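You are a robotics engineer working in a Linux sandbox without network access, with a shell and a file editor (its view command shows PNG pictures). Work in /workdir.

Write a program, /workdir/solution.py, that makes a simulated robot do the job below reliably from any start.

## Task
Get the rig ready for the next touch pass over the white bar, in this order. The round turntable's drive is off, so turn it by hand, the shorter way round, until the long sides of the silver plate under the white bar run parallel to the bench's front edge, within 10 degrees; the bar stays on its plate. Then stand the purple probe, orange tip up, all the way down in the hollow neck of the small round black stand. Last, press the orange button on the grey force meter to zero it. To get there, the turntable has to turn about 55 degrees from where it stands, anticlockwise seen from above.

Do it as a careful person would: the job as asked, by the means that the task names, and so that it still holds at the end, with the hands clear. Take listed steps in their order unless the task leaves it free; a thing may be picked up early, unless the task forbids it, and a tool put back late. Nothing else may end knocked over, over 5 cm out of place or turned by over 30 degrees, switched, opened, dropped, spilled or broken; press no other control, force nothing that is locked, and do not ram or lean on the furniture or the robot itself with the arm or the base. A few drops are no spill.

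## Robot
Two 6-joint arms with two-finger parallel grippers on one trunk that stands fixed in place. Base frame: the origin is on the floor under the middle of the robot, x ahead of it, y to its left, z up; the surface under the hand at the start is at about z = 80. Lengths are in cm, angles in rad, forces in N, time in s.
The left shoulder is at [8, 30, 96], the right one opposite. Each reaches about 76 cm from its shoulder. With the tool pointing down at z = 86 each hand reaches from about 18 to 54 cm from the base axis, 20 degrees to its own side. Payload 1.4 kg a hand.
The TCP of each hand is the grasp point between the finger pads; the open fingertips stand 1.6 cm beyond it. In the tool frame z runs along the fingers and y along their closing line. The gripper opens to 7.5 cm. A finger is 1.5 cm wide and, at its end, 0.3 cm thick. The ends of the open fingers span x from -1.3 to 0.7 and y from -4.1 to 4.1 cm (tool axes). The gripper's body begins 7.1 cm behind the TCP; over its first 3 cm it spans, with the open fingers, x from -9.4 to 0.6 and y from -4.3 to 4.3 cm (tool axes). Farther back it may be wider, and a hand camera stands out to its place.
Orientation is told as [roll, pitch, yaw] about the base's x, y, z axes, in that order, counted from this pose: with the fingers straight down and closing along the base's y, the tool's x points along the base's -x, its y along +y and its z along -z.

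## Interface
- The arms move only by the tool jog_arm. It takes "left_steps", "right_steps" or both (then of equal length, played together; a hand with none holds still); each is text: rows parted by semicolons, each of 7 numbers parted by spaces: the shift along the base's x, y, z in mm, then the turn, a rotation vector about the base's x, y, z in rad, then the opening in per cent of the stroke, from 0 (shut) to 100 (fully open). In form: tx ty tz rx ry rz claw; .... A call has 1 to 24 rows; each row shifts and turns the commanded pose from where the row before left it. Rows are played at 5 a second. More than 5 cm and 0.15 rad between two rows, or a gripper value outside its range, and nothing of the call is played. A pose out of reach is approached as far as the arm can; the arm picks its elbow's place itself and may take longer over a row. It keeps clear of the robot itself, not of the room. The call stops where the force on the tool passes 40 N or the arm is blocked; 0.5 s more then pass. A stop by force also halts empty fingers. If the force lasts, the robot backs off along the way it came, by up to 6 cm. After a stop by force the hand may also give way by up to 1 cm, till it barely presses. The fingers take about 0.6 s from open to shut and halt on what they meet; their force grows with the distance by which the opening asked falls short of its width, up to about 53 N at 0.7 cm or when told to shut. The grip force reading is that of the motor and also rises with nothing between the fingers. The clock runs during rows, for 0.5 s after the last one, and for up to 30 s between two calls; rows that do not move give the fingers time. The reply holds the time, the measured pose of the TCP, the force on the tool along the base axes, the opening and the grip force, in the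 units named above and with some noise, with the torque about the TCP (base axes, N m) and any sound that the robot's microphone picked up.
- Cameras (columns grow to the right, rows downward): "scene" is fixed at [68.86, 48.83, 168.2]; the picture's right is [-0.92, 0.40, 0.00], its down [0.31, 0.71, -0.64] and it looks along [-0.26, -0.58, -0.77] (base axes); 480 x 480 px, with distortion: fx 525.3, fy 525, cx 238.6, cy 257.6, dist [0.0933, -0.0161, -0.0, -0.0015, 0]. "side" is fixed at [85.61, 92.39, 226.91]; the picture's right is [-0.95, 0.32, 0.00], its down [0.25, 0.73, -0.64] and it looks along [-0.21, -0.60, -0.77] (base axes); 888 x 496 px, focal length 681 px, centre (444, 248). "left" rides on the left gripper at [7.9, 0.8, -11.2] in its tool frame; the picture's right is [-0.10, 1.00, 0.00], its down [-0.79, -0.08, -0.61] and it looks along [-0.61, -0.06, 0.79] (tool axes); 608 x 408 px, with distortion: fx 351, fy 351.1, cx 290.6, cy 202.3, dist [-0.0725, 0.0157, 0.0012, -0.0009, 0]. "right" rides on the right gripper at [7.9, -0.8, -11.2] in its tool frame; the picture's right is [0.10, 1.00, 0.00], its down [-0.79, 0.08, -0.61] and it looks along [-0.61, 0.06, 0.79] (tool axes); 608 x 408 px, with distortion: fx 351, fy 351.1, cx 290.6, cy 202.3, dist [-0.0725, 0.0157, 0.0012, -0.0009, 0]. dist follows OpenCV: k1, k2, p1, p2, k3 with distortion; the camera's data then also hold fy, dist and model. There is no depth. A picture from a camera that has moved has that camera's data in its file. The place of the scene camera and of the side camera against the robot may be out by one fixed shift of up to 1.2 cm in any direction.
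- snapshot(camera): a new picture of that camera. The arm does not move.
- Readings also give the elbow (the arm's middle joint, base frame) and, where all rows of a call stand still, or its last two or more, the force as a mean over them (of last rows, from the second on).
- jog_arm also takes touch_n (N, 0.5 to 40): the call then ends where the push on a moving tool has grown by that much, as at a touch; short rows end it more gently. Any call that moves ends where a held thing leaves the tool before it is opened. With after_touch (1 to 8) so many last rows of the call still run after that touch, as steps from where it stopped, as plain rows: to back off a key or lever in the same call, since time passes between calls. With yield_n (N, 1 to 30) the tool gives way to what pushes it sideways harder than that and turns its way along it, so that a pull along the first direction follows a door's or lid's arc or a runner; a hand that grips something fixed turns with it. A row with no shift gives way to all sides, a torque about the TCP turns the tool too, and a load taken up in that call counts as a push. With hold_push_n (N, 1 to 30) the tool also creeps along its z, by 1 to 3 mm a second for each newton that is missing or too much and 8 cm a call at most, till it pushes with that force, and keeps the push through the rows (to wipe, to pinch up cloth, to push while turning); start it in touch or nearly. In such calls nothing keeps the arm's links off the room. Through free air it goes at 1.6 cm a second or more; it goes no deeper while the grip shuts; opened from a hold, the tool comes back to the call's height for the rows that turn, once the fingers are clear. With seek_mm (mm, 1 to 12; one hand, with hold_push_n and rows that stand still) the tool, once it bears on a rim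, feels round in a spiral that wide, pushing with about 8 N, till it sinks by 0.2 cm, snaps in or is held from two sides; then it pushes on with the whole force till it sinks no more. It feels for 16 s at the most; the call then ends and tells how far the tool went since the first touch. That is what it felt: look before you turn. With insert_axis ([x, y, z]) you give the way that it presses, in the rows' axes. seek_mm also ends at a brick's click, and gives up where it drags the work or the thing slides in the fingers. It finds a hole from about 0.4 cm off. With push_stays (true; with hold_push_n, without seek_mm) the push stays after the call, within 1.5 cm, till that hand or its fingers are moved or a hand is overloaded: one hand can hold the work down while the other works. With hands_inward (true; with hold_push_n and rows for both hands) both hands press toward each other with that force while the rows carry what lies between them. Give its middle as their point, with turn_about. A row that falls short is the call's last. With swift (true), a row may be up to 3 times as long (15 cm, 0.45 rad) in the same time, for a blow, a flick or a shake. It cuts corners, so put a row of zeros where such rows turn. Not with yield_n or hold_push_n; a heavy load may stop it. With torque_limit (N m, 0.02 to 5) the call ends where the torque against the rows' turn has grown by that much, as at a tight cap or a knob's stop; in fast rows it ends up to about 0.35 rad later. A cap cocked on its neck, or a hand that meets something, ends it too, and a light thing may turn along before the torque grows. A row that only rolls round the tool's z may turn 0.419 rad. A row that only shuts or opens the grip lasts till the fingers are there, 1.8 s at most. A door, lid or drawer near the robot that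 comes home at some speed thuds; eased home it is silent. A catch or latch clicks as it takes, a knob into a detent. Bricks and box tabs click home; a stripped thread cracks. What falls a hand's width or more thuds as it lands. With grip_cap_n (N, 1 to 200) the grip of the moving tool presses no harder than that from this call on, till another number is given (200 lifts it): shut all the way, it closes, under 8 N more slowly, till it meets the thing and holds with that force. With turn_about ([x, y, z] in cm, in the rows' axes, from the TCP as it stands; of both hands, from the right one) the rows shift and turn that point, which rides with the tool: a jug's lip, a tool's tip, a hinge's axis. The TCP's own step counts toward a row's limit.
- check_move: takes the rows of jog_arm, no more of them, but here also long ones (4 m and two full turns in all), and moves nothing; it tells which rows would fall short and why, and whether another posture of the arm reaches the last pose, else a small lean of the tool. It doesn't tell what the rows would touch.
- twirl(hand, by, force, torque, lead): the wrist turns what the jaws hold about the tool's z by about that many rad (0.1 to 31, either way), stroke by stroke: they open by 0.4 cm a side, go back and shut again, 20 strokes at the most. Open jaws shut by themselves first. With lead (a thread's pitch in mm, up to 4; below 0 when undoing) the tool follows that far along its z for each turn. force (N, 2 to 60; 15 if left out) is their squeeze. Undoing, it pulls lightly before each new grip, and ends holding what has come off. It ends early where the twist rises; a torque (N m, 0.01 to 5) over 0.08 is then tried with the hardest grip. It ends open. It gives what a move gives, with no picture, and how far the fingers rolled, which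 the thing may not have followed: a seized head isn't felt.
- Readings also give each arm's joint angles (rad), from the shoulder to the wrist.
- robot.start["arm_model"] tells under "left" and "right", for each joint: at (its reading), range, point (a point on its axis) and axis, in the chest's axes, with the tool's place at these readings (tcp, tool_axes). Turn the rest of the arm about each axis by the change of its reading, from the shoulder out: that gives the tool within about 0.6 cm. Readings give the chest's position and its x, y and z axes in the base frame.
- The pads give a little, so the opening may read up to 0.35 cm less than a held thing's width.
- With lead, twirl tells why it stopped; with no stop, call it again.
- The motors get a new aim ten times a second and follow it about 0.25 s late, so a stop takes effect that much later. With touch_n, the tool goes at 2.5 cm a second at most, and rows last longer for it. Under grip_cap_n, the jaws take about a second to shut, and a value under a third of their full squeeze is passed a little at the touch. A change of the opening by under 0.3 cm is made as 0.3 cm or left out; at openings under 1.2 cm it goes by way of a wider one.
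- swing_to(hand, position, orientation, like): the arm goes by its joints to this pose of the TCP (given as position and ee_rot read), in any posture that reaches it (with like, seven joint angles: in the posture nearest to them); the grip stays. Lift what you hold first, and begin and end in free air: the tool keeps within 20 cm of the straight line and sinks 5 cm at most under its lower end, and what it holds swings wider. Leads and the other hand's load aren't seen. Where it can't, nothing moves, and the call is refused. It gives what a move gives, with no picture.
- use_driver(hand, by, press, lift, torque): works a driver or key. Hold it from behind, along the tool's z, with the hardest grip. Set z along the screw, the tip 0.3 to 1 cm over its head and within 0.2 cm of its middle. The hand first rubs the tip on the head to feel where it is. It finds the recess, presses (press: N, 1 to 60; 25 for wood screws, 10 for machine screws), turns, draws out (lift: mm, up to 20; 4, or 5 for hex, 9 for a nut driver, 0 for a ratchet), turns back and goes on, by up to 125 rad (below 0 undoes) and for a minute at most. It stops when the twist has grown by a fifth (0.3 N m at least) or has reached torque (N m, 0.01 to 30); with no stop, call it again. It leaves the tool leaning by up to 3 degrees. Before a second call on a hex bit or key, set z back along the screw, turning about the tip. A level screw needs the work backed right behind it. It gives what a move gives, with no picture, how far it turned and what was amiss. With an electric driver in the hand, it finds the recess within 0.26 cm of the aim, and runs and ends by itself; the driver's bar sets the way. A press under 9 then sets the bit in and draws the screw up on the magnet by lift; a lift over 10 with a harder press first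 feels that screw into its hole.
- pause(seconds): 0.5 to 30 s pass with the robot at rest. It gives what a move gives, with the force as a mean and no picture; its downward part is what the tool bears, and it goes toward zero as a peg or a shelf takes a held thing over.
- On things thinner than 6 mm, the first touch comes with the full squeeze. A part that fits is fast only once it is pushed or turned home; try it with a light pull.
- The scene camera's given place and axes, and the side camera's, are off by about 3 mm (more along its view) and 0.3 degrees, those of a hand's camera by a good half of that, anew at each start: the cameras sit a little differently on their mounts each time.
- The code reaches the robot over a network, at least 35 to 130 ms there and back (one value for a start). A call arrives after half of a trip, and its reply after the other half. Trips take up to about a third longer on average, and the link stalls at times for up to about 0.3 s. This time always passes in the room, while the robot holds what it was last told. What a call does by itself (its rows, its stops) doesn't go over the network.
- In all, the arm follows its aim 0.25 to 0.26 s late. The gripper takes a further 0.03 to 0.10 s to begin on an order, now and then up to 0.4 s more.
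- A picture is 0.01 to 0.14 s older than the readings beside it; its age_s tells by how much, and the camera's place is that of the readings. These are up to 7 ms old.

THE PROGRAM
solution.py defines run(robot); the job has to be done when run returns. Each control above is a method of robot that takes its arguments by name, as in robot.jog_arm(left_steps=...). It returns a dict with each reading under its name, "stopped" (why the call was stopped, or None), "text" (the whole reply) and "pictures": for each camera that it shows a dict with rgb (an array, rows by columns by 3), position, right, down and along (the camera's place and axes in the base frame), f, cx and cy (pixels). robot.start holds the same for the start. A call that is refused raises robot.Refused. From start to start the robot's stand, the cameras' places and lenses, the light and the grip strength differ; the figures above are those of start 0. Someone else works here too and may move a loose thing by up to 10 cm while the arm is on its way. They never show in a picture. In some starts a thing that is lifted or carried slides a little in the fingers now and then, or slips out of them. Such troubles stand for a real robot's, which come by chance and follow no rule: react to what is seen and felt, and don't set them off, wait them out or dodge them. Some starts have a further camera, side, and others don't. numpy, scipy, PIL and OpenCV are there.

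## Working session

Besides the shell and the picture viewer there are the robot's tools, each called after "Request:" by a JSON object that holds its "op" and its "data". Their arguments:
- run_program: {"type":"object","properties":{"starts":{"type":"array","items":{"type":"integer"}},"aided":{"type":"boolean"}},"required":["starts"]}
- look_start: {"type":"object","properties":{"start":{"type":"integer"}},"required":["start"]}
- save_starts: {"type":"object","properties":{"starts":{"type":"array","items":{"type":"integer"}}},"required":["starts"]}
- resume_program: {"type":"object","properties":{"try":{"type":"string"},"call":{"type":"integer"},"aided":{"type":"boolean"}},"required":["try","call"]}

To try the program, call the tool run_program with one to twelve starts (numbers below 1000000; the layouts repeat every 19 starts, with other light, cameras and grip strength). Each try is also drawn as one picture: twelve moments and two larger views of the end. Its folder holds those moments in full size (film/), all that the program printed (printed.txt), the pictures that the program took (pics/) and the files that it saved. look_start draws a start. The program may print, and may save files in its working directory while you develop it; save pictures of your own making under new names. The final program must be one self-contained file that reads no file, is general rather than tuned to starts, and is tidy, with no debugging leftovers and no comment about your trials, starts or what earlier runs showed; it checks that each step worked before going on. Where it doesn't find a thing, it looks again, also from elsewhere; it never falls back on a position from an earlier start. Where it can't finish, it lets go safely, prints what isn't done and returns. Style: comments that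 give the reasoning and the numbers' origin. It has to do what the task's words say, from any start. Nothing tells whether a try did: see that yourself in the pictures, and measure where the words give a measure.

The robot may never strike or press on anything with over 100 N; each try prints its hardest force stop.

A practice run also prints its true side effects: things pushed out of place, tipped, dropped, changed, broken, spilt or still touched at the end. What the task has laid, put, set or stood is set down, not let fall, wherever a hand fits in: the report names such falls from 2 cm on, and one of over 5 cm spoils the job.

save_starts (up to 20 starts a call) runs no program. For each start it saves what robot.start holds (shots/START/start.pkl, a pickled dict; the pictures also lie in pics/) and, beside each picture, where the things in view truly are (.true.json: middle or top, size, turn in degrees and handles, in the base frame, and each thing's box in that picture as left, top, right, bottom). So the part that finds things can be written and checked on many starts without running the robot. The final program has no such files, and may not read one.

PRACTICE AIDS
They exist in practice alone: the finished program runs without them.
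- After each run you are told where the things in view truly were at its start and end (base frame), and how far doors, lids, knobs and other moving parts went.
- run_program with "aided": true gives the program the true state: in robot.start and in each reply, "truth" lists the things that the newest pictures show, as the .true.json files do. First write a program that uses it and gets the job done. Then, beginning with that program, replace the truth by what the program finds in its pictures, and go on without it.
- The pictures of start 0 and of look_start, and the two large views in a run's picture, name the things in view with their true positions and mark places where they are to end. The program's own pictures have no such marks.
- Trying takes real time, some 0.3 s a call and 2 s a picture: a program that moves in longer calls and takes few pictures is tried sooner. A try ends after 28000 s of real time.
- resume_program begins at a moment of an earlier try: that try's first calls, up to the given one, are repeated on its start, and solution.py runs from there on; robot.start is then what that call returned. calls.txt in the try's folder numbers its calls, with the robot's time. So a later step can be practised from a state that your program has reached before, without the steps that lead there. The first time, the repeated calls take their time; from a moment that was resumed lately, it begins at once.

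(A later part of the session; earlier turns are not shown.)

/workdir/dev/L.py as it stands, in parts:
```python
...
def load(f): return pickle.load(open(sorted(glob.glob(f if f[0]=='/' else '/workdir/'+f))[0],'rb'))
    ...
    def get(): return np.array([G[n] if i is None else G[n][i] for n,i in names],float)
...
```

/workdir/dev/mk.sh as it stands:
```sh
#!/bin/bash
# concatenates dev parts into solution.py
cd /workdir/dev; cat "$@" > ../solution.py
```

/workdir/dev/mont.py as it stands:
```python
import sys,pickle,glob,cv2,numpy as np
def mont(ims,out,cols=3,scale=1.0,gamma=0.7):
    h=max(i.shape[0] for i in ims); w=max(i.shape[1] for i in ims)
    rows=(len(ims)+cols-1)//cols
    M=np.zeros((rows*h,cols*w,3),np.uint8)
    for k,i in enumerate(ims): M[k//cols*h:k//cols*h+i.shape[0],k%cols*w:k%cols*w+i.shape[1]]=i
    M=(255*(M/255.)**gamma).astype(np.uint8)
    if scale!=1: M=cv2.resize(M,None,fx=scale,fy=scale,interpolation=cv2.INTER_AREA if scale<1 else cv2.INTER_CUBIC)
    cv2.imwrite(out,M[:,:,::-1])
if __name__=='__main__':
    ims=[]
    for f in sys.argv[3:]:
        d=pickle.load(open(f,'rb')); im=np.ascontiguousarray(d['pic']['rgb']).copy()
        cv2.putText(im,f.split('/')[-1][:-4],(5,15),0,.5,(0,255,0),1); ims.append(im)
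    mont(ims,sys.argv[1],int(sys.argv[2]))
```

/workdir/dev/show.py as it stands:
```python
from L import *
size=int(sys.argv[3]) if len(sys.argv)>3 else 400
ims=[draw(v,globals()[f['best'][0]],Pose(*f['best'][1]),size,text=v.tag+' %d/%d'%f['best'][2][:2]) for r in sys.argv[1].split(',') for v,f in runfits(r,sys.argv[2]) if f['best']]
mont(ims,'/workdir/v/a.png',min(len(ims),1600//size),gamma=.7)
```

```bash
cd /workdir; for s in 10 16; do echo == $s; grep -A40 "pick_up.rise" runs/025_start$s/log.txt | grep -v "pick_up.rise" | cut -c1-165 | head -14; done; echo == 14; grep -A70 "pick_up.rise" runs/025_start14/log.txt | grep -v "pick_up.rise" | cut -c1-150 | head -52
```

```text
== 10
    find_held_probe 049_left: [-6.02 -0.11  4.26] z[ 0.88  0.   -0.47] x0.0 [47/61] 0.0s
 50 t77 l approach_stand.travel n21 d[  2.49 -18.94  11.29] -> [44.71 -4.18 97.17] w1.5 butt [44.69 -2.64 89.55] tilt 16 dir -99 st [50.0, -5.0]
    find_held_probe 051_left: [-5.99 -0.15  4.28] z[ 0.88  0.01 -0.48] x0.0 [52/61] 0.0s
    find_stand 051_left: None [61/216 59/216] 3.8s
    find_stand 052_scene: [50.3  -5.3  79.85] z[-0. -0.  1.] x0.0 [66/72 36/72] 4.2s
 53 t85 l approach_stand.travel n1  d[-0.33  0.11 -0.47] -> [44.43 -4.28 97.13] w1.5 butt [44.4  -3.03 89.6 ] tilt 14 dir -101 st [50.0, -5.0]
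    find_held_probe 054_left: [-5.99 -0.16  4.29] z[ 0.88  0.01 -0.48] x0.0 [48/61] 0.0s
    find_stand 054_left: None [61/216 58/216] 3.8s
    find_stand 055_scene: [50.28 -5.32 79.83] z[-0. -0.  1.] x0.0 [67/72 35/72] 3.3s
 56 t92 l approach_stand.travel n1  d[-0.1   0.16 -0.45] -> [44.27 -4.19 96.45] w1.5 butt [44.1  -2.93 88.9 ] tilt 14 dir -97 st [50.0, -5.0]
    find_held_probe 057_left: [-5.98 -0.14  4.28] z[ 0.88  0.01 -0.48] x0.0 [49/61] 0.0s
    find_stand 057_left: None [65/216 53/216] 3.3s
    find_stand 058_scene: [50.28 -5.31 79.84] z[-0.  0.  1.] x0.0 [65/72 34/72] 2.7s
 59 t99 l approach_stand.travel n1  d[0.06 0.01 0.23] -> [44.32 -4.23 96.43] w1.5 butt [44.3  -2.9  88.91] tilt 14 dir -101 st [50.0, -5.0]
== 16
    find_held_probe 056_left: [-6.   -0.1   4.08] z[ 0.87  0.   -0.48] x0.0 [50/61] 0.1s
 57 t104 l approach_stand.travel n17 d[  1.29 -21.61  10.72] -> [38.84 -6.3  96.76] w1.4 butt [39.99 -2.84 89.76] tilt 32 dir -111 st [45.0, -5.0]
    find_held_probe 058_left: [-5.97 -0.08  4.08] z[ 0.87  0.   -0.49] x0.0 [53/61] 0.0s
    find_stand 058_left: None [52/216 47/216] 3.0s
    find_stand 059_scene: [44.88 -6.15 80.05] z[0. 0. 1.] x0.0 [61/72 37/72] 4.7s
 60 t112 l approach_stand.travel n1  d[-0.5  -0.16 -0.64] -> [38.43 -6.59 96.44] w1.4 butt [39.39 -3.42 89.34] tilt 30 dir -110 st [45.0, -5.0]
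    find_held_probe 061_left: [-5.97 -0.07  4.08] z[ 0.87  0.   -0.49] x0.0 [52/61] 0.1s
    find_stand 061_left: None [51/216 50/216] 6.0s
    find_stand 062_scene: [44.85 -6.16 80.03] z[ 0. -0.  1.] x-0.0 [62/72 39/72] 8.8s
 63 t123 l approach_stand.travel n1  d[-0.07  0.17 -0.29] -> [38.3  -6.43 95.89] w1.4 butt [39.18 -3.36 88.72] tilt 30 dir -110 st [45.0, -5.0]
    find_held_probe 064_left: [-5.98 -0.07  4.1 ] z[ 0.87  0.   -0.49] x0.0 [53/61] 0.1s
    find_stand 064_left: None [48/216 44/216] 2.9s
    find_stand 065_scene: [44.86 -6.14 80.06] z[0. 0. 1.] x0.0 [62/72 38/72] 7.5s
 66 t134 l approach_stand.travel n1  d[0.07 0.04 0.27] -> [38.2  -6.4  95.85] w1.4 butt [39.08 -3.36 88.72] tilt 30 dir -110 st [45.0, -5.0]
== 14
    find_held_probe 046_left: [-5.61 -0.02  4.91] z[ 0.81  0.   -0.59] x0.0 [44/61 43/61] 1.9s
 47 t72 l approach_stand.travel n17 d[  0.82 -21.66  10.16] -> [38.52 -6.15 96.91] w1.5 butt [39.49 -3.13 89.86] tilt 31 dir -112 st [45.0, -5.0]
    find_held_probe 048_left: [-5.58 -0.01  4.92] z[ 0.8   0.   -0.59] x0.0 [51/61] 0.0s
    find_stand 048_left: [45.12 -4.82 80.05] z[ 0.01 -0.01  1.  ] x0.0 [78/104 78/104] 3.3s
    learn l off [ 3.4 -0.7  0. ] -> [45.09 -5.23 80.29]
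 49 t77 l enter.settle cmd[-0.4   5.99 -1.25] est[-0.01  0.57  3.46] true[-0.31 -0.85  1.5 ] tilt 30
 50 t78 l enter.settle cmd[-0.39 -0.41 -0.11] est[-0.1   0.56  3.35] true[-0.03  0.5   3.06] tilt 30
 51 t79 l stand_probe.enter cmd[-0.27 -0.59 -0.86] est[-0.79 -1.51  1.56] true[-0.74 -1.61  1.32] tilt 31
 52 t80 l stand_probe.enter cmd[0.9  1.2  0.34] est[2.07 4.49 3.77] true[1.1  2.83 1.31] tilt 29
 53 t81 l stand_probe.enter cmd[-0.71 -4.97 -2.47] est[-1.23 -4.45 -0.66] true[-0.83  1.91  0.28] tilt 30
 54 t83 l stand_probe.enter cmd[0.86 4.4  1.47] est[-0.64 -0.38  1.45] true[-0.34  3.88  0.49] tilt 31
 55 t84 l stand_probe.enter cmd[ 0.19  0.34 -1.65] est[-0.43 -0.01  0.39] true[-0.12  4.94  0.17] tilt 30
 56 t85 l stand_probe.enter cmd[ 0.92  0.06 -0.39] est[ 0.39 -0.05 -0.15] true[ 0.53  4.82 -0.44] tilt 30
 57 t89 l stand_probe.enter cmd[-4.25 -0.54 -0.91] est[ 0.39  0.06 -1.87] true[ 1.01  5.03 -1.9 ] tilt 1
 58 t90 l stand_probe.seat cmd[-0.12 -0.19 -0.48] est[-0.06 -0.48 -3.63] true[ 1.   4.5 -3.7] tilt 2
    find_held_probe 059_left: [-5.58  0.01  4.93] z[ 0.8   0.   -0.59] x0.0 [53/61] 0.0s
    find_neck 059_left: None [3/29 1/31] 0.1s
 60 t92 l stand_probe.rise     n6  d[0.   0.   7.62] -> [45.19 -5.02 97.18] w1.5 butt [44.7 -5.4 89.4] tilt 1 dir -45 st [40.5, -2.7]
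    find_held_probe 061_left: [-5.58  0.02  4.92] z[ 0.8  -0.   -0.59] x0.0 [52/61] 0.0s
 62 t93 l approach_stand.travel n5  d[-6.09 -0.15 -0.11] -> [39.02 -4.83 97.55] w1.5 butt [39.69 -2.61 89.94] tilt 21 dir -110 st [40.5, -2.7]
    find_held_probe 063_left: [-5.59  0.03  4.92] z[ 0.8  -0.   -0.59] x0.0 [48/61] 0.0s
    find_stand 063_left: None [45/216 44/216] 4.9s
    find_stand 064_scene: [40.09 -3.38 79.89] z[ 0. -0.  1.] x-0.0 [66/72 33/72] 4.6s
 65 t101 l approach_stand.travel n5  d[-5.39  2.01 -1.48] -> [33.75 -2.88 96.44] w1.5 butt [35.27 -0.04 89.19] tilt 29 dir -121 st [40.5, -2.7]
    find_held_probe 066_left: [-5.59  0.02  4.94] z[ 0.8  -0.   -0.59] x0.0 [48/61] 0.1s
    find_stand 066_left: [40.56 -2.8  80.37] z[-0.   -0.01  1.  ] x-0.0 [70/97 70/97] 3.8s
    learn l off [ 3.2 -1.2  0.1] -> [40.41 -2.93 80.46]
 67 t106 l enter.settle cmd[-0.34  5.92 -0.44] est[-0.12 -0.3   4.16] true[-0.03 -0.27  4.1 ] tilt 30
 68 t106 l enter.settle cmd[-0.35  0.46 -0.79] est[-0.67 -0.08  3.23] true[-0.6  -0.05  3.21] tilt 30
 69 t107 l stand_probe.enter cmd[ 0.23  0.08 -0.72] est[-0.43  0.11  2.84] true[-0.38  0.11  2.75] tilt 30
 70 t108 l stand_probe.enter cmd[-0.02 -0.12 -0.94] est[-0.58  0.01  1.73] true[-0.53  0.    1.69] tilt 30
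 71 t108 l stand_probe.enter cmd[ 0.13 -0.02 -0.42] est[-0.47 -0.03  1.13] true[-0.48 -0.09  1.09] tilt 30
 72 t109 l stand_probe.enter cmd[ 0.02  0.02 -0.33] est[-0.49  0.06  0.97] true[-0.53 -0.    0.89] tilt 30
 73 t110 l stand_probe.enter cmd[ 0.04 -0.07 -1.17] est[-0.26 -0.02 -0.4 ] true[-0.39 -0.04 -0.41] tilt 30
 74 t112 l stand_probe.enter cmd[ 0.92  0.02 -0.38] est[-0.13 -0.02 -0.51] true[-0.31  0.02 -0.61] tilt 30
 75 t115 l stand_probe.enter cmd[-4.15 -0.52 -1.09] est[-0.04 -0.07 -2.26] true[ 0.14 -0.04 -2.2 ] tilt 2
 76 t116 l stand_probe.seat cmd[-0.22 -0.03 -0.53] est[ 0.03  0.12 -2.65] true[ 0.17  0.1  -2.5 ] tilt 0
    find_held_probe 077_left: [-5.48  0.02  5.04] z[ 0.8 -0.  -0.6] x0.0 [46/61] 0.0s
    find_neck 077_left: [40.4  -2.85 80.16] z[-0. -0.  1.] x-0.1 [27/27 8/27] 0.1s
 78 t117 l seat.lower   cmd[-0.19 -0.14 -0.71] est[ 0.09 -0.04 -3.22] true[ 0.14 -0.04 -3.1 ] tilt 0
 79 t118 l seat.lower   cmd[-0.1   0.04 -0.7 ] est[ 0.06  0.03 -4.02] true[ 0.09  0.05 -3.9 ] tilt 0
 80 t119 l seat.lower   cmd[-0.06 -0.03 -0.7 ] est[-0.17 -0.03 -4.69] true[-0.14  0.04 -4.6 ] tilt 0
 81 t119 l seat.lower   cmd[ 0.17  0.03 -0.69] est[ 0.05  0.13 -4.83] true[ 0.04  0.14 -4.7 ] tilt 1
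 82 t120 l seat.lower   cmd[-0.05 -0.13 -0.7 ] est[ 0.24  0.19 -4.85] true[ 0.07  0.27 -4.7 ] tilt 2
 83 t121 l release.relax        n1  d[ 0.12 -0.14  0.85] -> [40.78 -2.35 88.56] w1.5 butt [40.6 -3.  80.8] tilt 2 dir 90 st [40.4, -2.8]
 84 t123 l release.grip         n4  d[0. 0. 0.] -> [40.83 -2.32 88.58] w4.5 butt [40.5 -3.  80.8] tilt 0 dir 0 st [40.4, -2.8]
 85 t124 l stand_probe.release  n5  d[2.71 4.88 1.34] -> [43.5   2.26 90.03] w4.5 butt [40.5 -3.  80.8] tilt 0 dir 0 st [40.4, -2.8]
 86 t125 l rise.relax           n1  d[ 0.05 -0.06  0.37] -> [43.52  2.23 90.33] w4.5 butt [40.5 -3.  80.8] tilt 0 dir 0 st [40.4, -2.8]
 87 t126 l release.rise         n3  d[0.  0.  2.7] -> [43.43  2.26 91.86] w4.5 butt [40.5 -3.  80.8] tilt 0 dir 0 st [40.4, -2.8]
 88 t127 l release.rise         n2  d[0.   0.   1.16] -> [43.48  2.25 92.9 ] w4.5 butt [40.5 -3.  80.8] tilt 0 dir 0 st [40.4, -2.8]
    find_seated_probe 089_left: [40.49 -2.81 81.42] z[0.02 0.01 1.  ] x-0.1 [49/52] stand [40.34 -2.72 80.39] 197/216 0.3s
    find_button 090_scene: [ 62.03 -27.13  85.51] z[-0. -0.  1.] x-0.0 [29/30] 0.0s
```

```bash
cd /workdir; cat > solution.py <<'EOF'
import numpy as np
np.set_printoptions(precision=3, suppress=True, linewidth=200)
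def run(robot):
    def show(tag, r): print(tag, r['t'], r['left_position'], r['left_joint angles'], r['left_contact_force'], r.get('stopped'))
    show('start', robot.start)
    b = np.radians(-110); F = np.array([[np.cos(b), -np.sin(b), 0], [np.sin(b), np.cos(b), 0], [0, 0, 1]])
    d = F @ [-0.4, 5.99, -1.25] * 10
    k = np.arange(6) / 5; s = np.diff(k * k * (3 - 2 * k))
    show('move', robot.jog_arm(left_steps=';'.join('%.3f %.3f %.3f 0 0 0 0' % tuple(d * x) for x in s)))
    for _ in range(5): show('still', robot.jog_arm(left_steps='0 0 0 0 0 0 0'))
EOF
cd dev; cat > u17.py <<'EOF'
from L import *
ims=[np.ascontiguousarray(load('runs/%s_left.pkl'%n)['pic']['rgb'][:300,100:500]) for n in ('025_start10/s051','025_start16/s058','025_start14/s063','025_start14/s048')]
mont(ims,'/workdir/v/a.png',4,gamma=.7)
EOF
python u17.py
```

```text
(no output)
```

Request:
{"op": "resume_program", "data": {"try": "025_start14", "call": 47}}

```text
start 14: the program ran to its end; ended at 77 s after 6 calls; force stops 0; side effects: probe is still touched; picture: runs/026_start14/film.png
truly, at the start (base frame, cm): turntable middle [75.2, 4.7, 90.9], turned to 35.0 degrees (shut 0.0, open 90.0); touch probe middle [38.6, 15.0, 80.8], turned -90.0 degrees; probe stand well top [45.0, -5.0, 80.8], turned -90.0 degrees; tare button middle [62.5, -26.3, 85.2], slid to -0.0 (shut 0.0, open 0.4); log button middle [58.7, -28.5, 85.2], slid to -0.0 (shut 0.0, open 0.4); rubber tip middle [32.1, 15.0, 80.8], turned -90.0 degrees; plus jog button middle [59.2, 32.3, 85.6], slid to -0.0 (shut 0.0, open 0.4); minus jog button middle [59.2, 36.3, 85.6], slid to -0.0 (shut 0.0, open 0.4); unit dial middle [61.3, -35.3, 85.7], turned to -40.0 degrees (shut -40.0, open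 40.0); sweep button middle [59.2, 40.7, 85.6], slid to -0.0 (shut 0.0, open 0.4); clear button middle [62.5, -30.7, 85.2], slid to -0.0 (shut 0.0, open 0.4); meter switch middle [61.3, -21.7, 85.7], turned to 60.0 degrees (shut 0.0, open 60.0); home button middle [59.2, 44.7, 85.6], slid to -0.0 (shut 0.0, open 0.4); stop knob middle [64.3, 29.9, 87.9], slid to 0.0 (shut 0.0, open 0.8); 20 g test weight middle [59.0, -46.3, 81.9], turned -90.0 degrees; probe stand middle [45.0, -5.0, 82.7], turned -90.0 degrees
truly, at the end (base frame, cm): turntable middle [75.4, 5.0, 90.9], turned to 90.0 degrees (shut 0.0, open 90.0); touch probe middle [43.7, -8.1, 94.0], turned -20.0 degrees; probe stand well top [45.0, -5.0, 80.8], turned -90.0 degrees; tare button middle [62.5, -26.3, 85.2], slid to -0.0 (shut 0.0, open 0.4); rubber tip middle [42.5, -11.2, 99.6], turned -20.0 degrees; probe stand middle [45.0, -5.0, 82.7], turned -90.0 degrees; meter switch middle [61.3, -21.7, 85.7], turned to 60.0 degrees (shut 0.0, open 60.0); log button middle [58.7, -28.5, 85.2], slid to -0.0 (shut 0.0, open 0.4); 20 g test weight middle [59.0, -46.3, 81.9], turned -90.0 degrees; 50 g test weight middle [59.0, -49.1, 82.2], turned -90.0 degrees; 100 g test weight middle [59.0, -52.5, 82.6], turned -90.0 degrees; clear button middle [62.5, -30.7, 85.2], slid to -0.0 (shut 0.0, open 0.4); unit dial middle [61.3, -35.3, 85.7], turned to -40.0 degrees (shut -40.0, open 40.0); weight block middle [59.0, -51.9, 80.8], turned -90.0 degrees; 200 g test weight middle [59.0, -56.5, 83.1], turned -90.0 degrees; white bar middle [77.2, 5.0, 95.0], turned -90.0 degrees
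truly, parts that move: turntable turns from 0 (shut) to 90 (open) degrees: 35 at the start, 31.7 to 90 on the way, 90 at the end; tare button slides from 0 (shut) to 4 (open) mm: -0 at the start, -0 to -0 on the way, -0 at the end; log button slides from 0 (shut) to 4 (open) mm: -0 at the start, -0 to -0 on the way, -0 at the end; plus jog button slides from 0 (shut) to 4 (open) mm: -0 at the start, -0 to -0 on the way, -0 at the end; minus jog button slides from 0 (shut) to 4 (open) mm: -0 at the start, -0 to -0 on the way, -0 at the end; unit dial turns from -40 (shut) to 40 (open) degrees: -40 at the start, -40 to -40 on the way, -40 at the end; sweep button slides from 0 (shut) to 4 (open) mm: -0 at the start, -0 to -0 on the way, -0 at the end; clear button slides from 0 (shut) to 4 (open) mm: -0 at the start, -0 to -0 on the way, -0 at the end
start 72.2 [37.99, -7.15, 97.6] [0.661, 0.599, 0.0, 1.19, 1.141, 1.216, 1.916] [-2.1, 1.9, -0.9] None
move 73.7 [43.48, -8.95, 95.83] [0.623, 0.929, 0.0, 0.688, 1.34, 1.208, 1.88] [-10.9, 5.9, -4.3] None
still 74.5 [43.64, -9.06, 96.23] [0.621, 0.932, 0.0, 0.668, 1.346, 1.208, 1.88] [-7.8, 3.7, -1.9] None
still 75.2 [43.65, -9.06, 96.23] [0.621, 0.932, 0.0, 0.668, 1.346, 1.208, 1.88] [-6.3, 3.2, -2.7] None
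still 76.0 [43.65, -9.06, 96.23] [0.621, 0.932, 0.0, 0.668, 1.346, 1.208, 1.88] [-6.5, 3.1, -2.3] None
still 76.7 [43.66, -9.06, 96.23] [0.621, 0.932, 0.0, 0.668, 1.346, 1.208, 1.88] [-6.5, 4.3, -1.7] None
still 77.5 [43.66, -9.06, 96.23] [0.621, 0.932, 0.0, 0.668, 1.346, 1.208, 1.88] [-6.6, 3.6, -3.4] None
```

View /workdir/v/a.png

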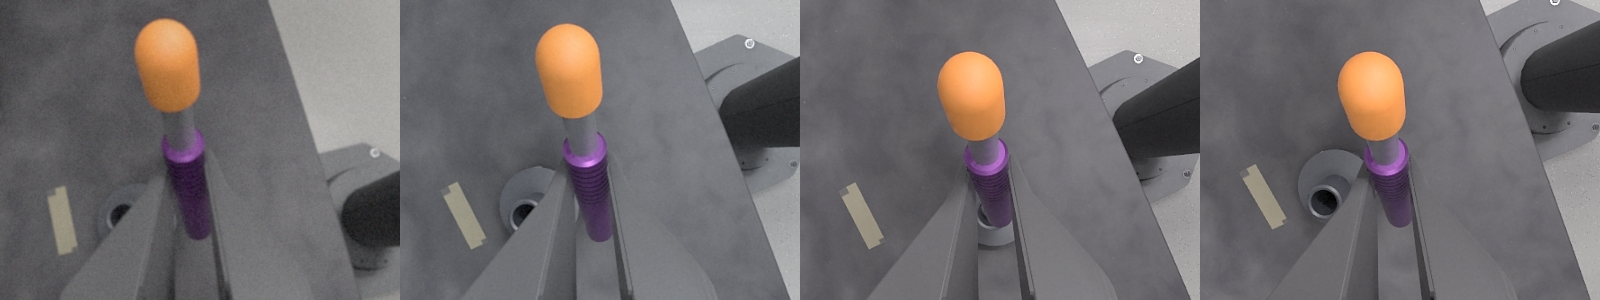

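```bash
cd /workdir; cat > solution.py <<'EOF'
import numpy as np
np.set_printoptions(precision=3, suppress=True, linewidth=200)
def run(robot):
    def show(tag, r): print(tag, r['t'], r['left_position'], r['left_joint angles'], r['left_ee_rot'], r.get('stopped'))
    b = np.radians(-110); F = np.array([[np.cos(b), -np.sin(b), 0], [np.sin(b), np.cos(b), 0], [0, 0, 1]])
    d = F @ [-0.4, 5.0, 0] * 10
    k = np.arange(6) / 5; s = np.diff(k * k * (3 - 2 * k))
    r = robot.jog_arm(left_steps=';'.join('%.3f %.3f %.3f 0 0 0 0' % tuple(d * x) for x in s)); show('move', r)
    for i in range(8):
        row = '2.4 -1.8 0 0 0 0 0'
        c = robot.check_move(left_steps=row)['text']
        r = robot.jog_arm(left_steps=row); show('out', r)
        print('   ', c[:170].replace('\n', ' '))
    print(r['text'][:300])
    for i in range(4): show('in', robot.jog_arm(left_steps='-4.8 3.6 0 0 0 0 0'))
EOF
```

```text
(no output)
```

Request:
{"op": "resume_program", "data": {"try": "025_start14", "call": 47}}

```text
start 14: the program ran to its end; ended at 83 s after 21 calls; force stops 0; side effects: probe is still touched; picture: runs/027_start14/film.png
truly, at the start (base frame, cm): turntable middle [75.2, 4.7, 90.9], turned to 35.0 degrees (shut 0.0, open 90.0); touch probe middle [38.6, 15.0, 80.8], turned -90.0 degrees; probe stand well top [45.0, -5.0, 80.8], turned -90.0 degrees; tare button middle [62.5, -26.3, 85.2], slid to -0.0 (shut 0.0, open 0.4); log button middle [58.7, -28.5, 85.2], slid to -0.0 (shut 0.0, open 0.4); rubber tip middle [32.1, 15.0, 80.8], turned -90.0 degrees; plus jog button middle [59.2, 32.3, 85.6], slid to -0.0 (shut 0.0, open 0.4); minus jog button middle [59.2, 36.3, 85.6], slid to -0.0 (shut 0.0, open 0.4); unit dial middle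 [61.3, -35.3, 85.7], turned to -40.0 degrees (shut -40.0, open 40.0); sweep button middle [59.2, 40.7, 85.6], slid to -0.0 (shut 0.0, open 0.4); clear button middle [62.5, -30.7, 85.2], slid to -0.0 (shut 0.0, open 0.4); meter switch middle [61.3, -21.7, 85.7], turned to 60.0 degrees (shut 0.0, open 60.0); home button middle [59.2, 44.7, 85.6], slid to -0.0 (shut 0.0, open 0.4); stop knob middle [64.3, 29.9, 87.9], slid to 0.0 (shut 0.0, open 0.8); 20 g test weight middle [59.0, -46.3, 81.9], turned -90.0 degrees; probe stand middle [45.0, -5.0, 82.7], turned -90.0 degrees
truly, at the end (base frame, cm): turntable middle [75.4, 5.0, 90.9], turned to 90.0 degrees (shut 0.0, open 90.0); touch probe middle [42.4, -7.4, 94.2], turned -20.0 degrees; probe stand well top [45.0, -5.0, 80.8], turned -90.0 degrees; tare button middle [62.5, -26.3, 85.2], slid to -0.0 (shut 0.0, open 0.4); rubber tip middle [41.3, -10.6, 99.7], turned -20.0 degrees; probe stand middle [45.0, -5.0, 82.7], turned -90.0 degrees; meter switch middle [61.3, -21.7, 85.7], turned to 60.0 degrees (shut 0.0, open 60.0); log button middle [58.7, -28.5, 85.2], slid to -0.0 (shut 0.0, open 0.4); 20 g test weight middle [59.0, -46.3, 81.9], turned -90.0 degrees; 50 g test weight middle [59.0, -49.1, 82.2], turned -90.0 degrees; 100 g test weight middle [59.0, -52.5, 82.6], turned -90.0 degrees; unit dial middle [61.3, -35.3, 85.7], turned to -40.0 degrees (shut -40.0, open 40.0); weight block middle [59.0, -51.9, 80.8], turned -90.0 degrees; 200 g test weight middle [59.0, -56.5, 83.1], turned -90.0 degrees; clear button middle [62.5, -30.7, 85.2], slid to -0.0 (shut 0.0, open 0.4); 500 g test weight middle [58.5, -65.0, 83.1], turned -90.0 degrees
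truly, parts that move: turntable turns from 0 (shut) to 90 (open) degrees: 35 at the start, 35 to 90 on the way, 90 at the end; tare button slides from 0 (shut) to 4 (open) mm: -0 at the start, -0 to -0 on the way, -0 at the end; log button slides from 0 (shut) to 4 (open) mm: -0 at the start, -0 to -0 on the way, -0 at the end; plus jog button slides from 0 (shut) to 4 (open) mm: -0 at the start, -0 to -0 on the way, -0 at the end; minus jog button slides from 0 (shut) to 4 (open) mm: -0 at the start, -0 to -0 on the way, -0 at the end; unit dial turns from -40 (shut) to 40 (open) degrees: -40 at the start, -40 to -40 on the way, -40 at the end; sweep button slides from 0 (shut) to 4 (open) mm: -0 at the start, -0 to -0 on the way, -0 at the end; clear button slides from 0 (shut) to 4 (open) mm: -0 at the start, -0 to -0 on the way, -0 at the end
move 73.7 [42.73, -8.7, 97.37] [0.627, 0.874, 0.0, 0.728, 1.344, 1.21, 1.885] [-0.085, 0.402, 1.206] None
out 74.5 [42.94, -8.88, 97.57] [0.627, 0.894, 0.0, 0.684, 1.363, 1.21, 1.885] [-0.089, 0.402, 1.204] None
    every row is in reach
out 75.3 [43.23, -9.01, 97.58] [0.627, 0.923, 0.0, 0.63, 1.389, 1.21, 1.885] [-0.089, 0.402, 1.204] None
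    every row is in reach
out 76.1 [43.98, -9.56, 97.43] [0.627, 0.969, 0.0, 0.557, 1.396, 1.21, 1.883] [-0.112, 0.406, 1.194] None
    every row is in reach
out 76.9 [45.07, -10.31, 97.98] [0.627, 0.998, 0.0, 0.492, 1.375, 1.21, 1.883] [-0.171, 0.419, 1.171] None
    every row is in reach
out 77.7 [46.79, -11.61, 99.34] [0.627, 1.044, 0.0, 0.382, 1.333, 1.21, 1.883] [-0.284, 0.442, 1.122] None
    every row is in reach
out 78.5 [46.89, -11.65, 96.48] [0.627, 1.114, 0.0, 0.347, 1.354, 1.21, 1.883] [-0.227, 0.431, 1.147] None
    every row is in reach
out 79.2 [47.02, -11.74, 96.94] [0.627, 1.112, 0.0, 0.332, 1.354, 1.21, 1.883] [-0.242, 0.435, 1.14] None
    left hand would fall short: row 1 (row 1: joint 4 at its end (1 is at the shoulder); short by 0.5 cm and 0.0 rad; no clear posture reaches the last pose from here; it doe
out 80.0 [47.02, -11.71, 96.73] [0.625, 1.127, 0.0, 0.309, 1.37, 1.21, 1.883] [-0.234, 0.433, 1.143] None
    every row is in reach
t: 80.0
left_position: [47.02, -11.71, 96.73]
left_ee_rot: [-0.234, 0.433, 1.143]
left_contact_force: [-4.9, 3.1, -5.5]
left_wrist_torque: [-0.71, -1.13, 0.0]
left_width: 1.46
left_finger_force: 60.1
left_joint angles: [0.625, 1.127, 0.0, 0.309, 1.37, 1.21, 1.883]
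left_elbow: [26.99, 14.92, 107.33]

in 80.8 [45.25, -10.47, 96.34] [0.627, 1.04, 0.0, 0.471, 1.379, 1.21, 1.883] [-0.143, 0.415, 1.182] None
in 81.5 [43.42, -9.15, 96.59] [0.625, 0.962, 0.0, 0.595, 1.403, 1.21, 1.885] [-0.07, 0.398, 1.211] None
in 82.5 [42.86, -8.67, 96.37] [0.625, 0.901, 0.0, 0.717, 1.349, 1.21, 1.883] [-0.063, 0.396, 1.215] None
in 83.2 [42.35, -8.36, 96.46] [0.627, 0.857, 0.0, 0.792, 1.318, 1.21, 1.885] [-0.063, 0.396, 1.213] None
```

```bash
cd /workdir/dev; cat > u18.py <<'EOF'
import re,sys,glob,numpy as np
np.set_printoptions(precision=2,suppress=True,linewidth=200)
for d in sorted(sum([glob.glob('/workdir/runs/%s*'%r) for r in sys.argv[1].split(',')],[])):
    groups=[];prev=False
    for l in open(d+'/log.txt'):
        m=re.search(r' (\w) \S*enter\S* +cmd\[(.*?)\] est\[(.*?)\] true\[(.*?)\] tilt (\d+)',l)
        if m:
            if not prev: groups.append([])
            groups[-1].append((m[1],*[np.array(m[i].split(),float) for i in (2,3,4)],int(m[5])))
        prev=bool(m)
    for g in groups:
        k=min(len(g),len(g)-3) if len(g)>5 else len(g)
        e=np.array([x[2]-x[3] for x in g[:k]])
        print(d.split('/')[-1],g[0][0],'tilt',g[0][4],'est-true',np.median(e,0),'last hover',g[k-1][3],'end',g[-1][3])
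EOF
python u18.py 024,025; grep -c . ../runs/025_start12/log.txt; grep "find_neck\|SLIP\|STOP\|find_lying" ../runs/025_start12/log.txt | cut -c1-170 | head -12
```

```text
024_start2 r tilt 31 est-true [-0.15 -0.2   0.  ] last hover [-0.25  0.06 -0.03] end [ 0.2  -0.03 -1.  ]
024_start5 l tilt 31 est-true [-0.18  0.05  0.09] last hover [-0.24 -0.11  0.57] end [ 0.13 -0.06 -1.7 ]
024_start7 r tilt 29 est-true [-0.04 -0.02  0.21] last hover [-0.57 -0.01  0.67] end [ 0.1  -0.01 -2.1 ]
024_start8 r tilt 31 est-true [ 0.05  0.03 -0.27] last hover [-0.45 -0.2   1.49] end [ 0.1 -0.1 -1.5]
025_start11 r tilt 31 est-true [0.18 0.17 0.1 ] last hover [-0.61 -0.28  0.7 ] end [ 0.08  0.06 -2.39]
025_start12 r tilt 30 est-true [-0.39 -0.21 -0.22] last hover [-0.09  0.23  0.34] end [ 1.07 -0.25  0.  ]
025_start12 r tilt 30 est-true [-0.41 -0.23 -0.2 ] last hover [-0.19  0.34  1.01] end [ 0.1  -0.01 -1.49]
025_start13 r tilt 31 est-true [-0.36  0.17  0.06] last hover [-0.17 -0.19  1.2 ] end [ 0.15 -0.01 -2.09]
025_start14 l tilt 30 est-true [-0.06  0.08  0.62] last hover [-0.34  3.88  0.49] end [ 1.01  5.03 -1.9 ]
025_start14 l tilt 30 est-true [-0.05  0.01  0.05] last hover [-0.53 -0.    0.89] end [ 0.14 -0.04 -2.2 ]
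025_start15 r tilt 30 est-true [-0.4  -0.14  0.24] last hover [-0.07  0.3   1.07] end [ 0.   -0.   -2.79]
025_start15 r tilt 29 est-true [-0.04 -0.3   0.57] last hover [-0.38  0.42  0.41] end [-0.12  0.15 -3.08]
025_start6 r tilt 30 est-true [-0.01  0.13  0.01] last hover [-0.46 -0.18  0.57] end [ 0.16  0.12 -1.5 ]
190
    find_lying_probe 034_scene: [48.34 14.13 80.86] z[-1. -0. -0.] x-179.5 [54/61] 0.1s
    find_lying_probe 040_right: [50.44 13.9  80.33] z[-1.   -0.01  0.02] x2.1 [61/61 61/61] 0.3s
    find_lying_probe 042_right: [50.53 14.22 80.92] z[-1.    0.01  0.01] x-19.1 [58/61 57/61] 0.4s
 55 t85 r pick_up.rise         n3  d[0.   0.   3.04] -> [42.46 13.97 86.  ] w0.0 butt [49.3 14.6 80.8] tilt 90 dir 179 st [50.0, -5.0] STOP stopped in row 3 (right hand):
    find_lying_probe 056_scene: [47.61 13.68 80.82] z[-1.    0.01 -0.  ] x-180.0 [54/61] 0.1s
    find_lying_probe 059_right: [50.32 13.88 81.28] z[-1.    0.02 -0.01] x175.6 [61/61 61/61] 0.3s
    find_lying_probe 062_right: [49.83 13.82 80.93] z[-1.    0.02  0.01] x-23.6 [56/61 56/61] 0.4s
 76 t110 r approach_stand.travel n14 d[  3.37 -15.98   6.4 ] -> [41.77 13.61 86.09] w0.0 butt [48.5 14.1 80.8] tilt 90 dir -178 st [50.0, -5.0] STOP stopped in row 1 (rig
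    find_lying_probe 077_scene: [46.71 13.15 80.67] z[-1.   -0.04 -0.  ] x-177.1 [54/61] 0.1s
    find_lying_probe 080_right: [49.3 13.5 81.2] z[-1.   -0.04  0.  ] x27.5 [61/61 61/61] 0.3s
    find_lying_probe 083_right: [49.12 13.53 81.14] z[-1.   -0.03  0.01] x-10.2 [57/61 57/61] 0.7s
    find_neck 127_right: [50.24 -4.45 80.29] z[-0. -0.  1.] x-0.0 [27/31 2/31] 0.1s
```

```bash
cd /workdir/dev; grep -B3 -A2 "find_neck" ../runs/025_start15/log.txt | cut -c1-150 | head -7; python show.py 025_start15,025_start11,025_start13,025_start6,025_start12,024_start2 neck 228; cat u10.py
```

```text
 61 t100 r stand_probe.enter cmd[-4.49 -0.05 -0.81] est[-0.02 -0.01 -2.52] true[ 0.   -0.   -2.79] tilt 2
 62 t101 r stand_probe.seat cmd[-0.22  0.02 -0.53] est[ 0.05  0.06 -2.91] true[ 0.13 -0.15 -3.2 ] tilt 1
    find_held_probe 063_right: [-5.45  0.21  5.29] z[ 0.8  -0.01 -0.59] x-0.0 [45/61 45/61] 0.9s
    find_neck 063_right: None [17/31 0/32] 0.1s
 64 t104 r stand_probe.rise     n6  d[0.   0.   6.76] -> [44.69 -4.51 95.71] w1.5 butt [45.3 -5.3 87.7] tilt 2 dir 27 st [45.5, -5.1]
 65 t105 r stand_probe.rise     n2  d[0.  0.  1.4] -> [44.69 -4.52 97.05] w1.5 butt [45.5 -5.3 89. ] tilt 2 dir 45 st [45.5, -5.1]
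from L import *
class R: start=start(0)[0]
for o in ([0,0],[0,5],[-5,5],[-5,10]):
  for offs in ((0,0),(-8,0),(-8,-8),(8,8),(-11,-11)):
    room=Room(R)
    for arm,a in zip(room.arms,offs): arm.offsets[3]=rad(a); arm.learn(Pose(np.zeros(3),np.eye(3)),UPRIGHT)
    room.table=table=Pose(np.array([80+o[0],o[1],91.]),about(2,rad(35))); room.stand=Pose(np.array([50+o[0],-10+o[1],80.]),np.eye(3))
    try:
        arm,axes,st=plan_drag(room,{},rad(55)); print(o,offs,arm.name,'lean %.0f start %.0f'%(deg(np.arccos(-axes[2,2])),deg(st)),np.array([arm.ease(over_disc(table,axes,st))]+[arm.ease(on_disc(table,axes,st+rad(a),h)) for a in (0,70) for h in (3,0)]+[room.clearance(arm,arm.joints(over_disc(table,axes,st)))]))
    except Failed as e: print(o,offs,e)
```

View /workdir/v/a.png

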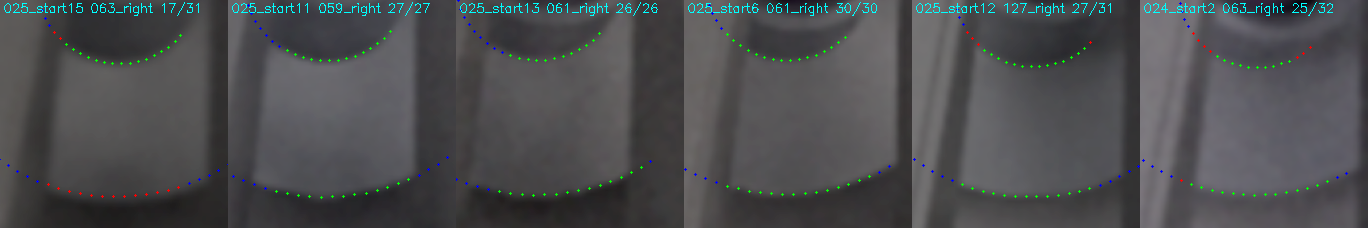

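```bash
cd /workdir; ls; ls src src/x dev; wc -l src/*.py; cat src/mk.sh
```

```text
dev
kin0.py
pics
runs
shots
solution.py
src
start0
summ.py
v
dev:
L.py
base.py
cam.py
e1.py
e2.py
e3.py
e4.py
e5.py
fit.py
ins.py
lib0.py
mk.sh
mont.py
show.py
src_v1
src_v2
t1.py
t2.py
t3.py
t4.py
t5.py
t6.py
u1.py
u10.py
u11.py
u12.py
u13.py
u14.py
u15.py
u16.py
u17.py
u18.py
u2.py
u3.py
u4.py
u5.py
u6.py
u7.py
u8.py
u9.py

src:
harness.py
mk.sh
p1_base.py
p2_shapes.py
p3_view.py
p4_find.py
p5_arm.py
p6_room.py
p7_turn.py
p8_probe.py
p9_run.py
x

src/x:
e1.py
e2.py
e3.py
e4.py
e5.py
e6.py
e7.py
e8.py
   66 src/harness.py
  102 src/p1_base.py
  148 src/p2_shapes.py
  151 src/p3_view.py
  164 src/p4_find.py
  212 src/p5_arm.py
  190 src/p6_room.py
  112 src/p7_turn.py
  258 src/p8_probe.py
   61 src/p9_run.py
 1464 total
#!/bin/bash
# mk.sh [dev|extra files]: builds solution.py; with arguments those files are appended (development only)
cd /workdir/src; cat p[0-9]*.py "$@" > ../solution.py; python -m py_compile ../solution.py && rm -rf ../__pycache__ && wc -l ../solution.py
```

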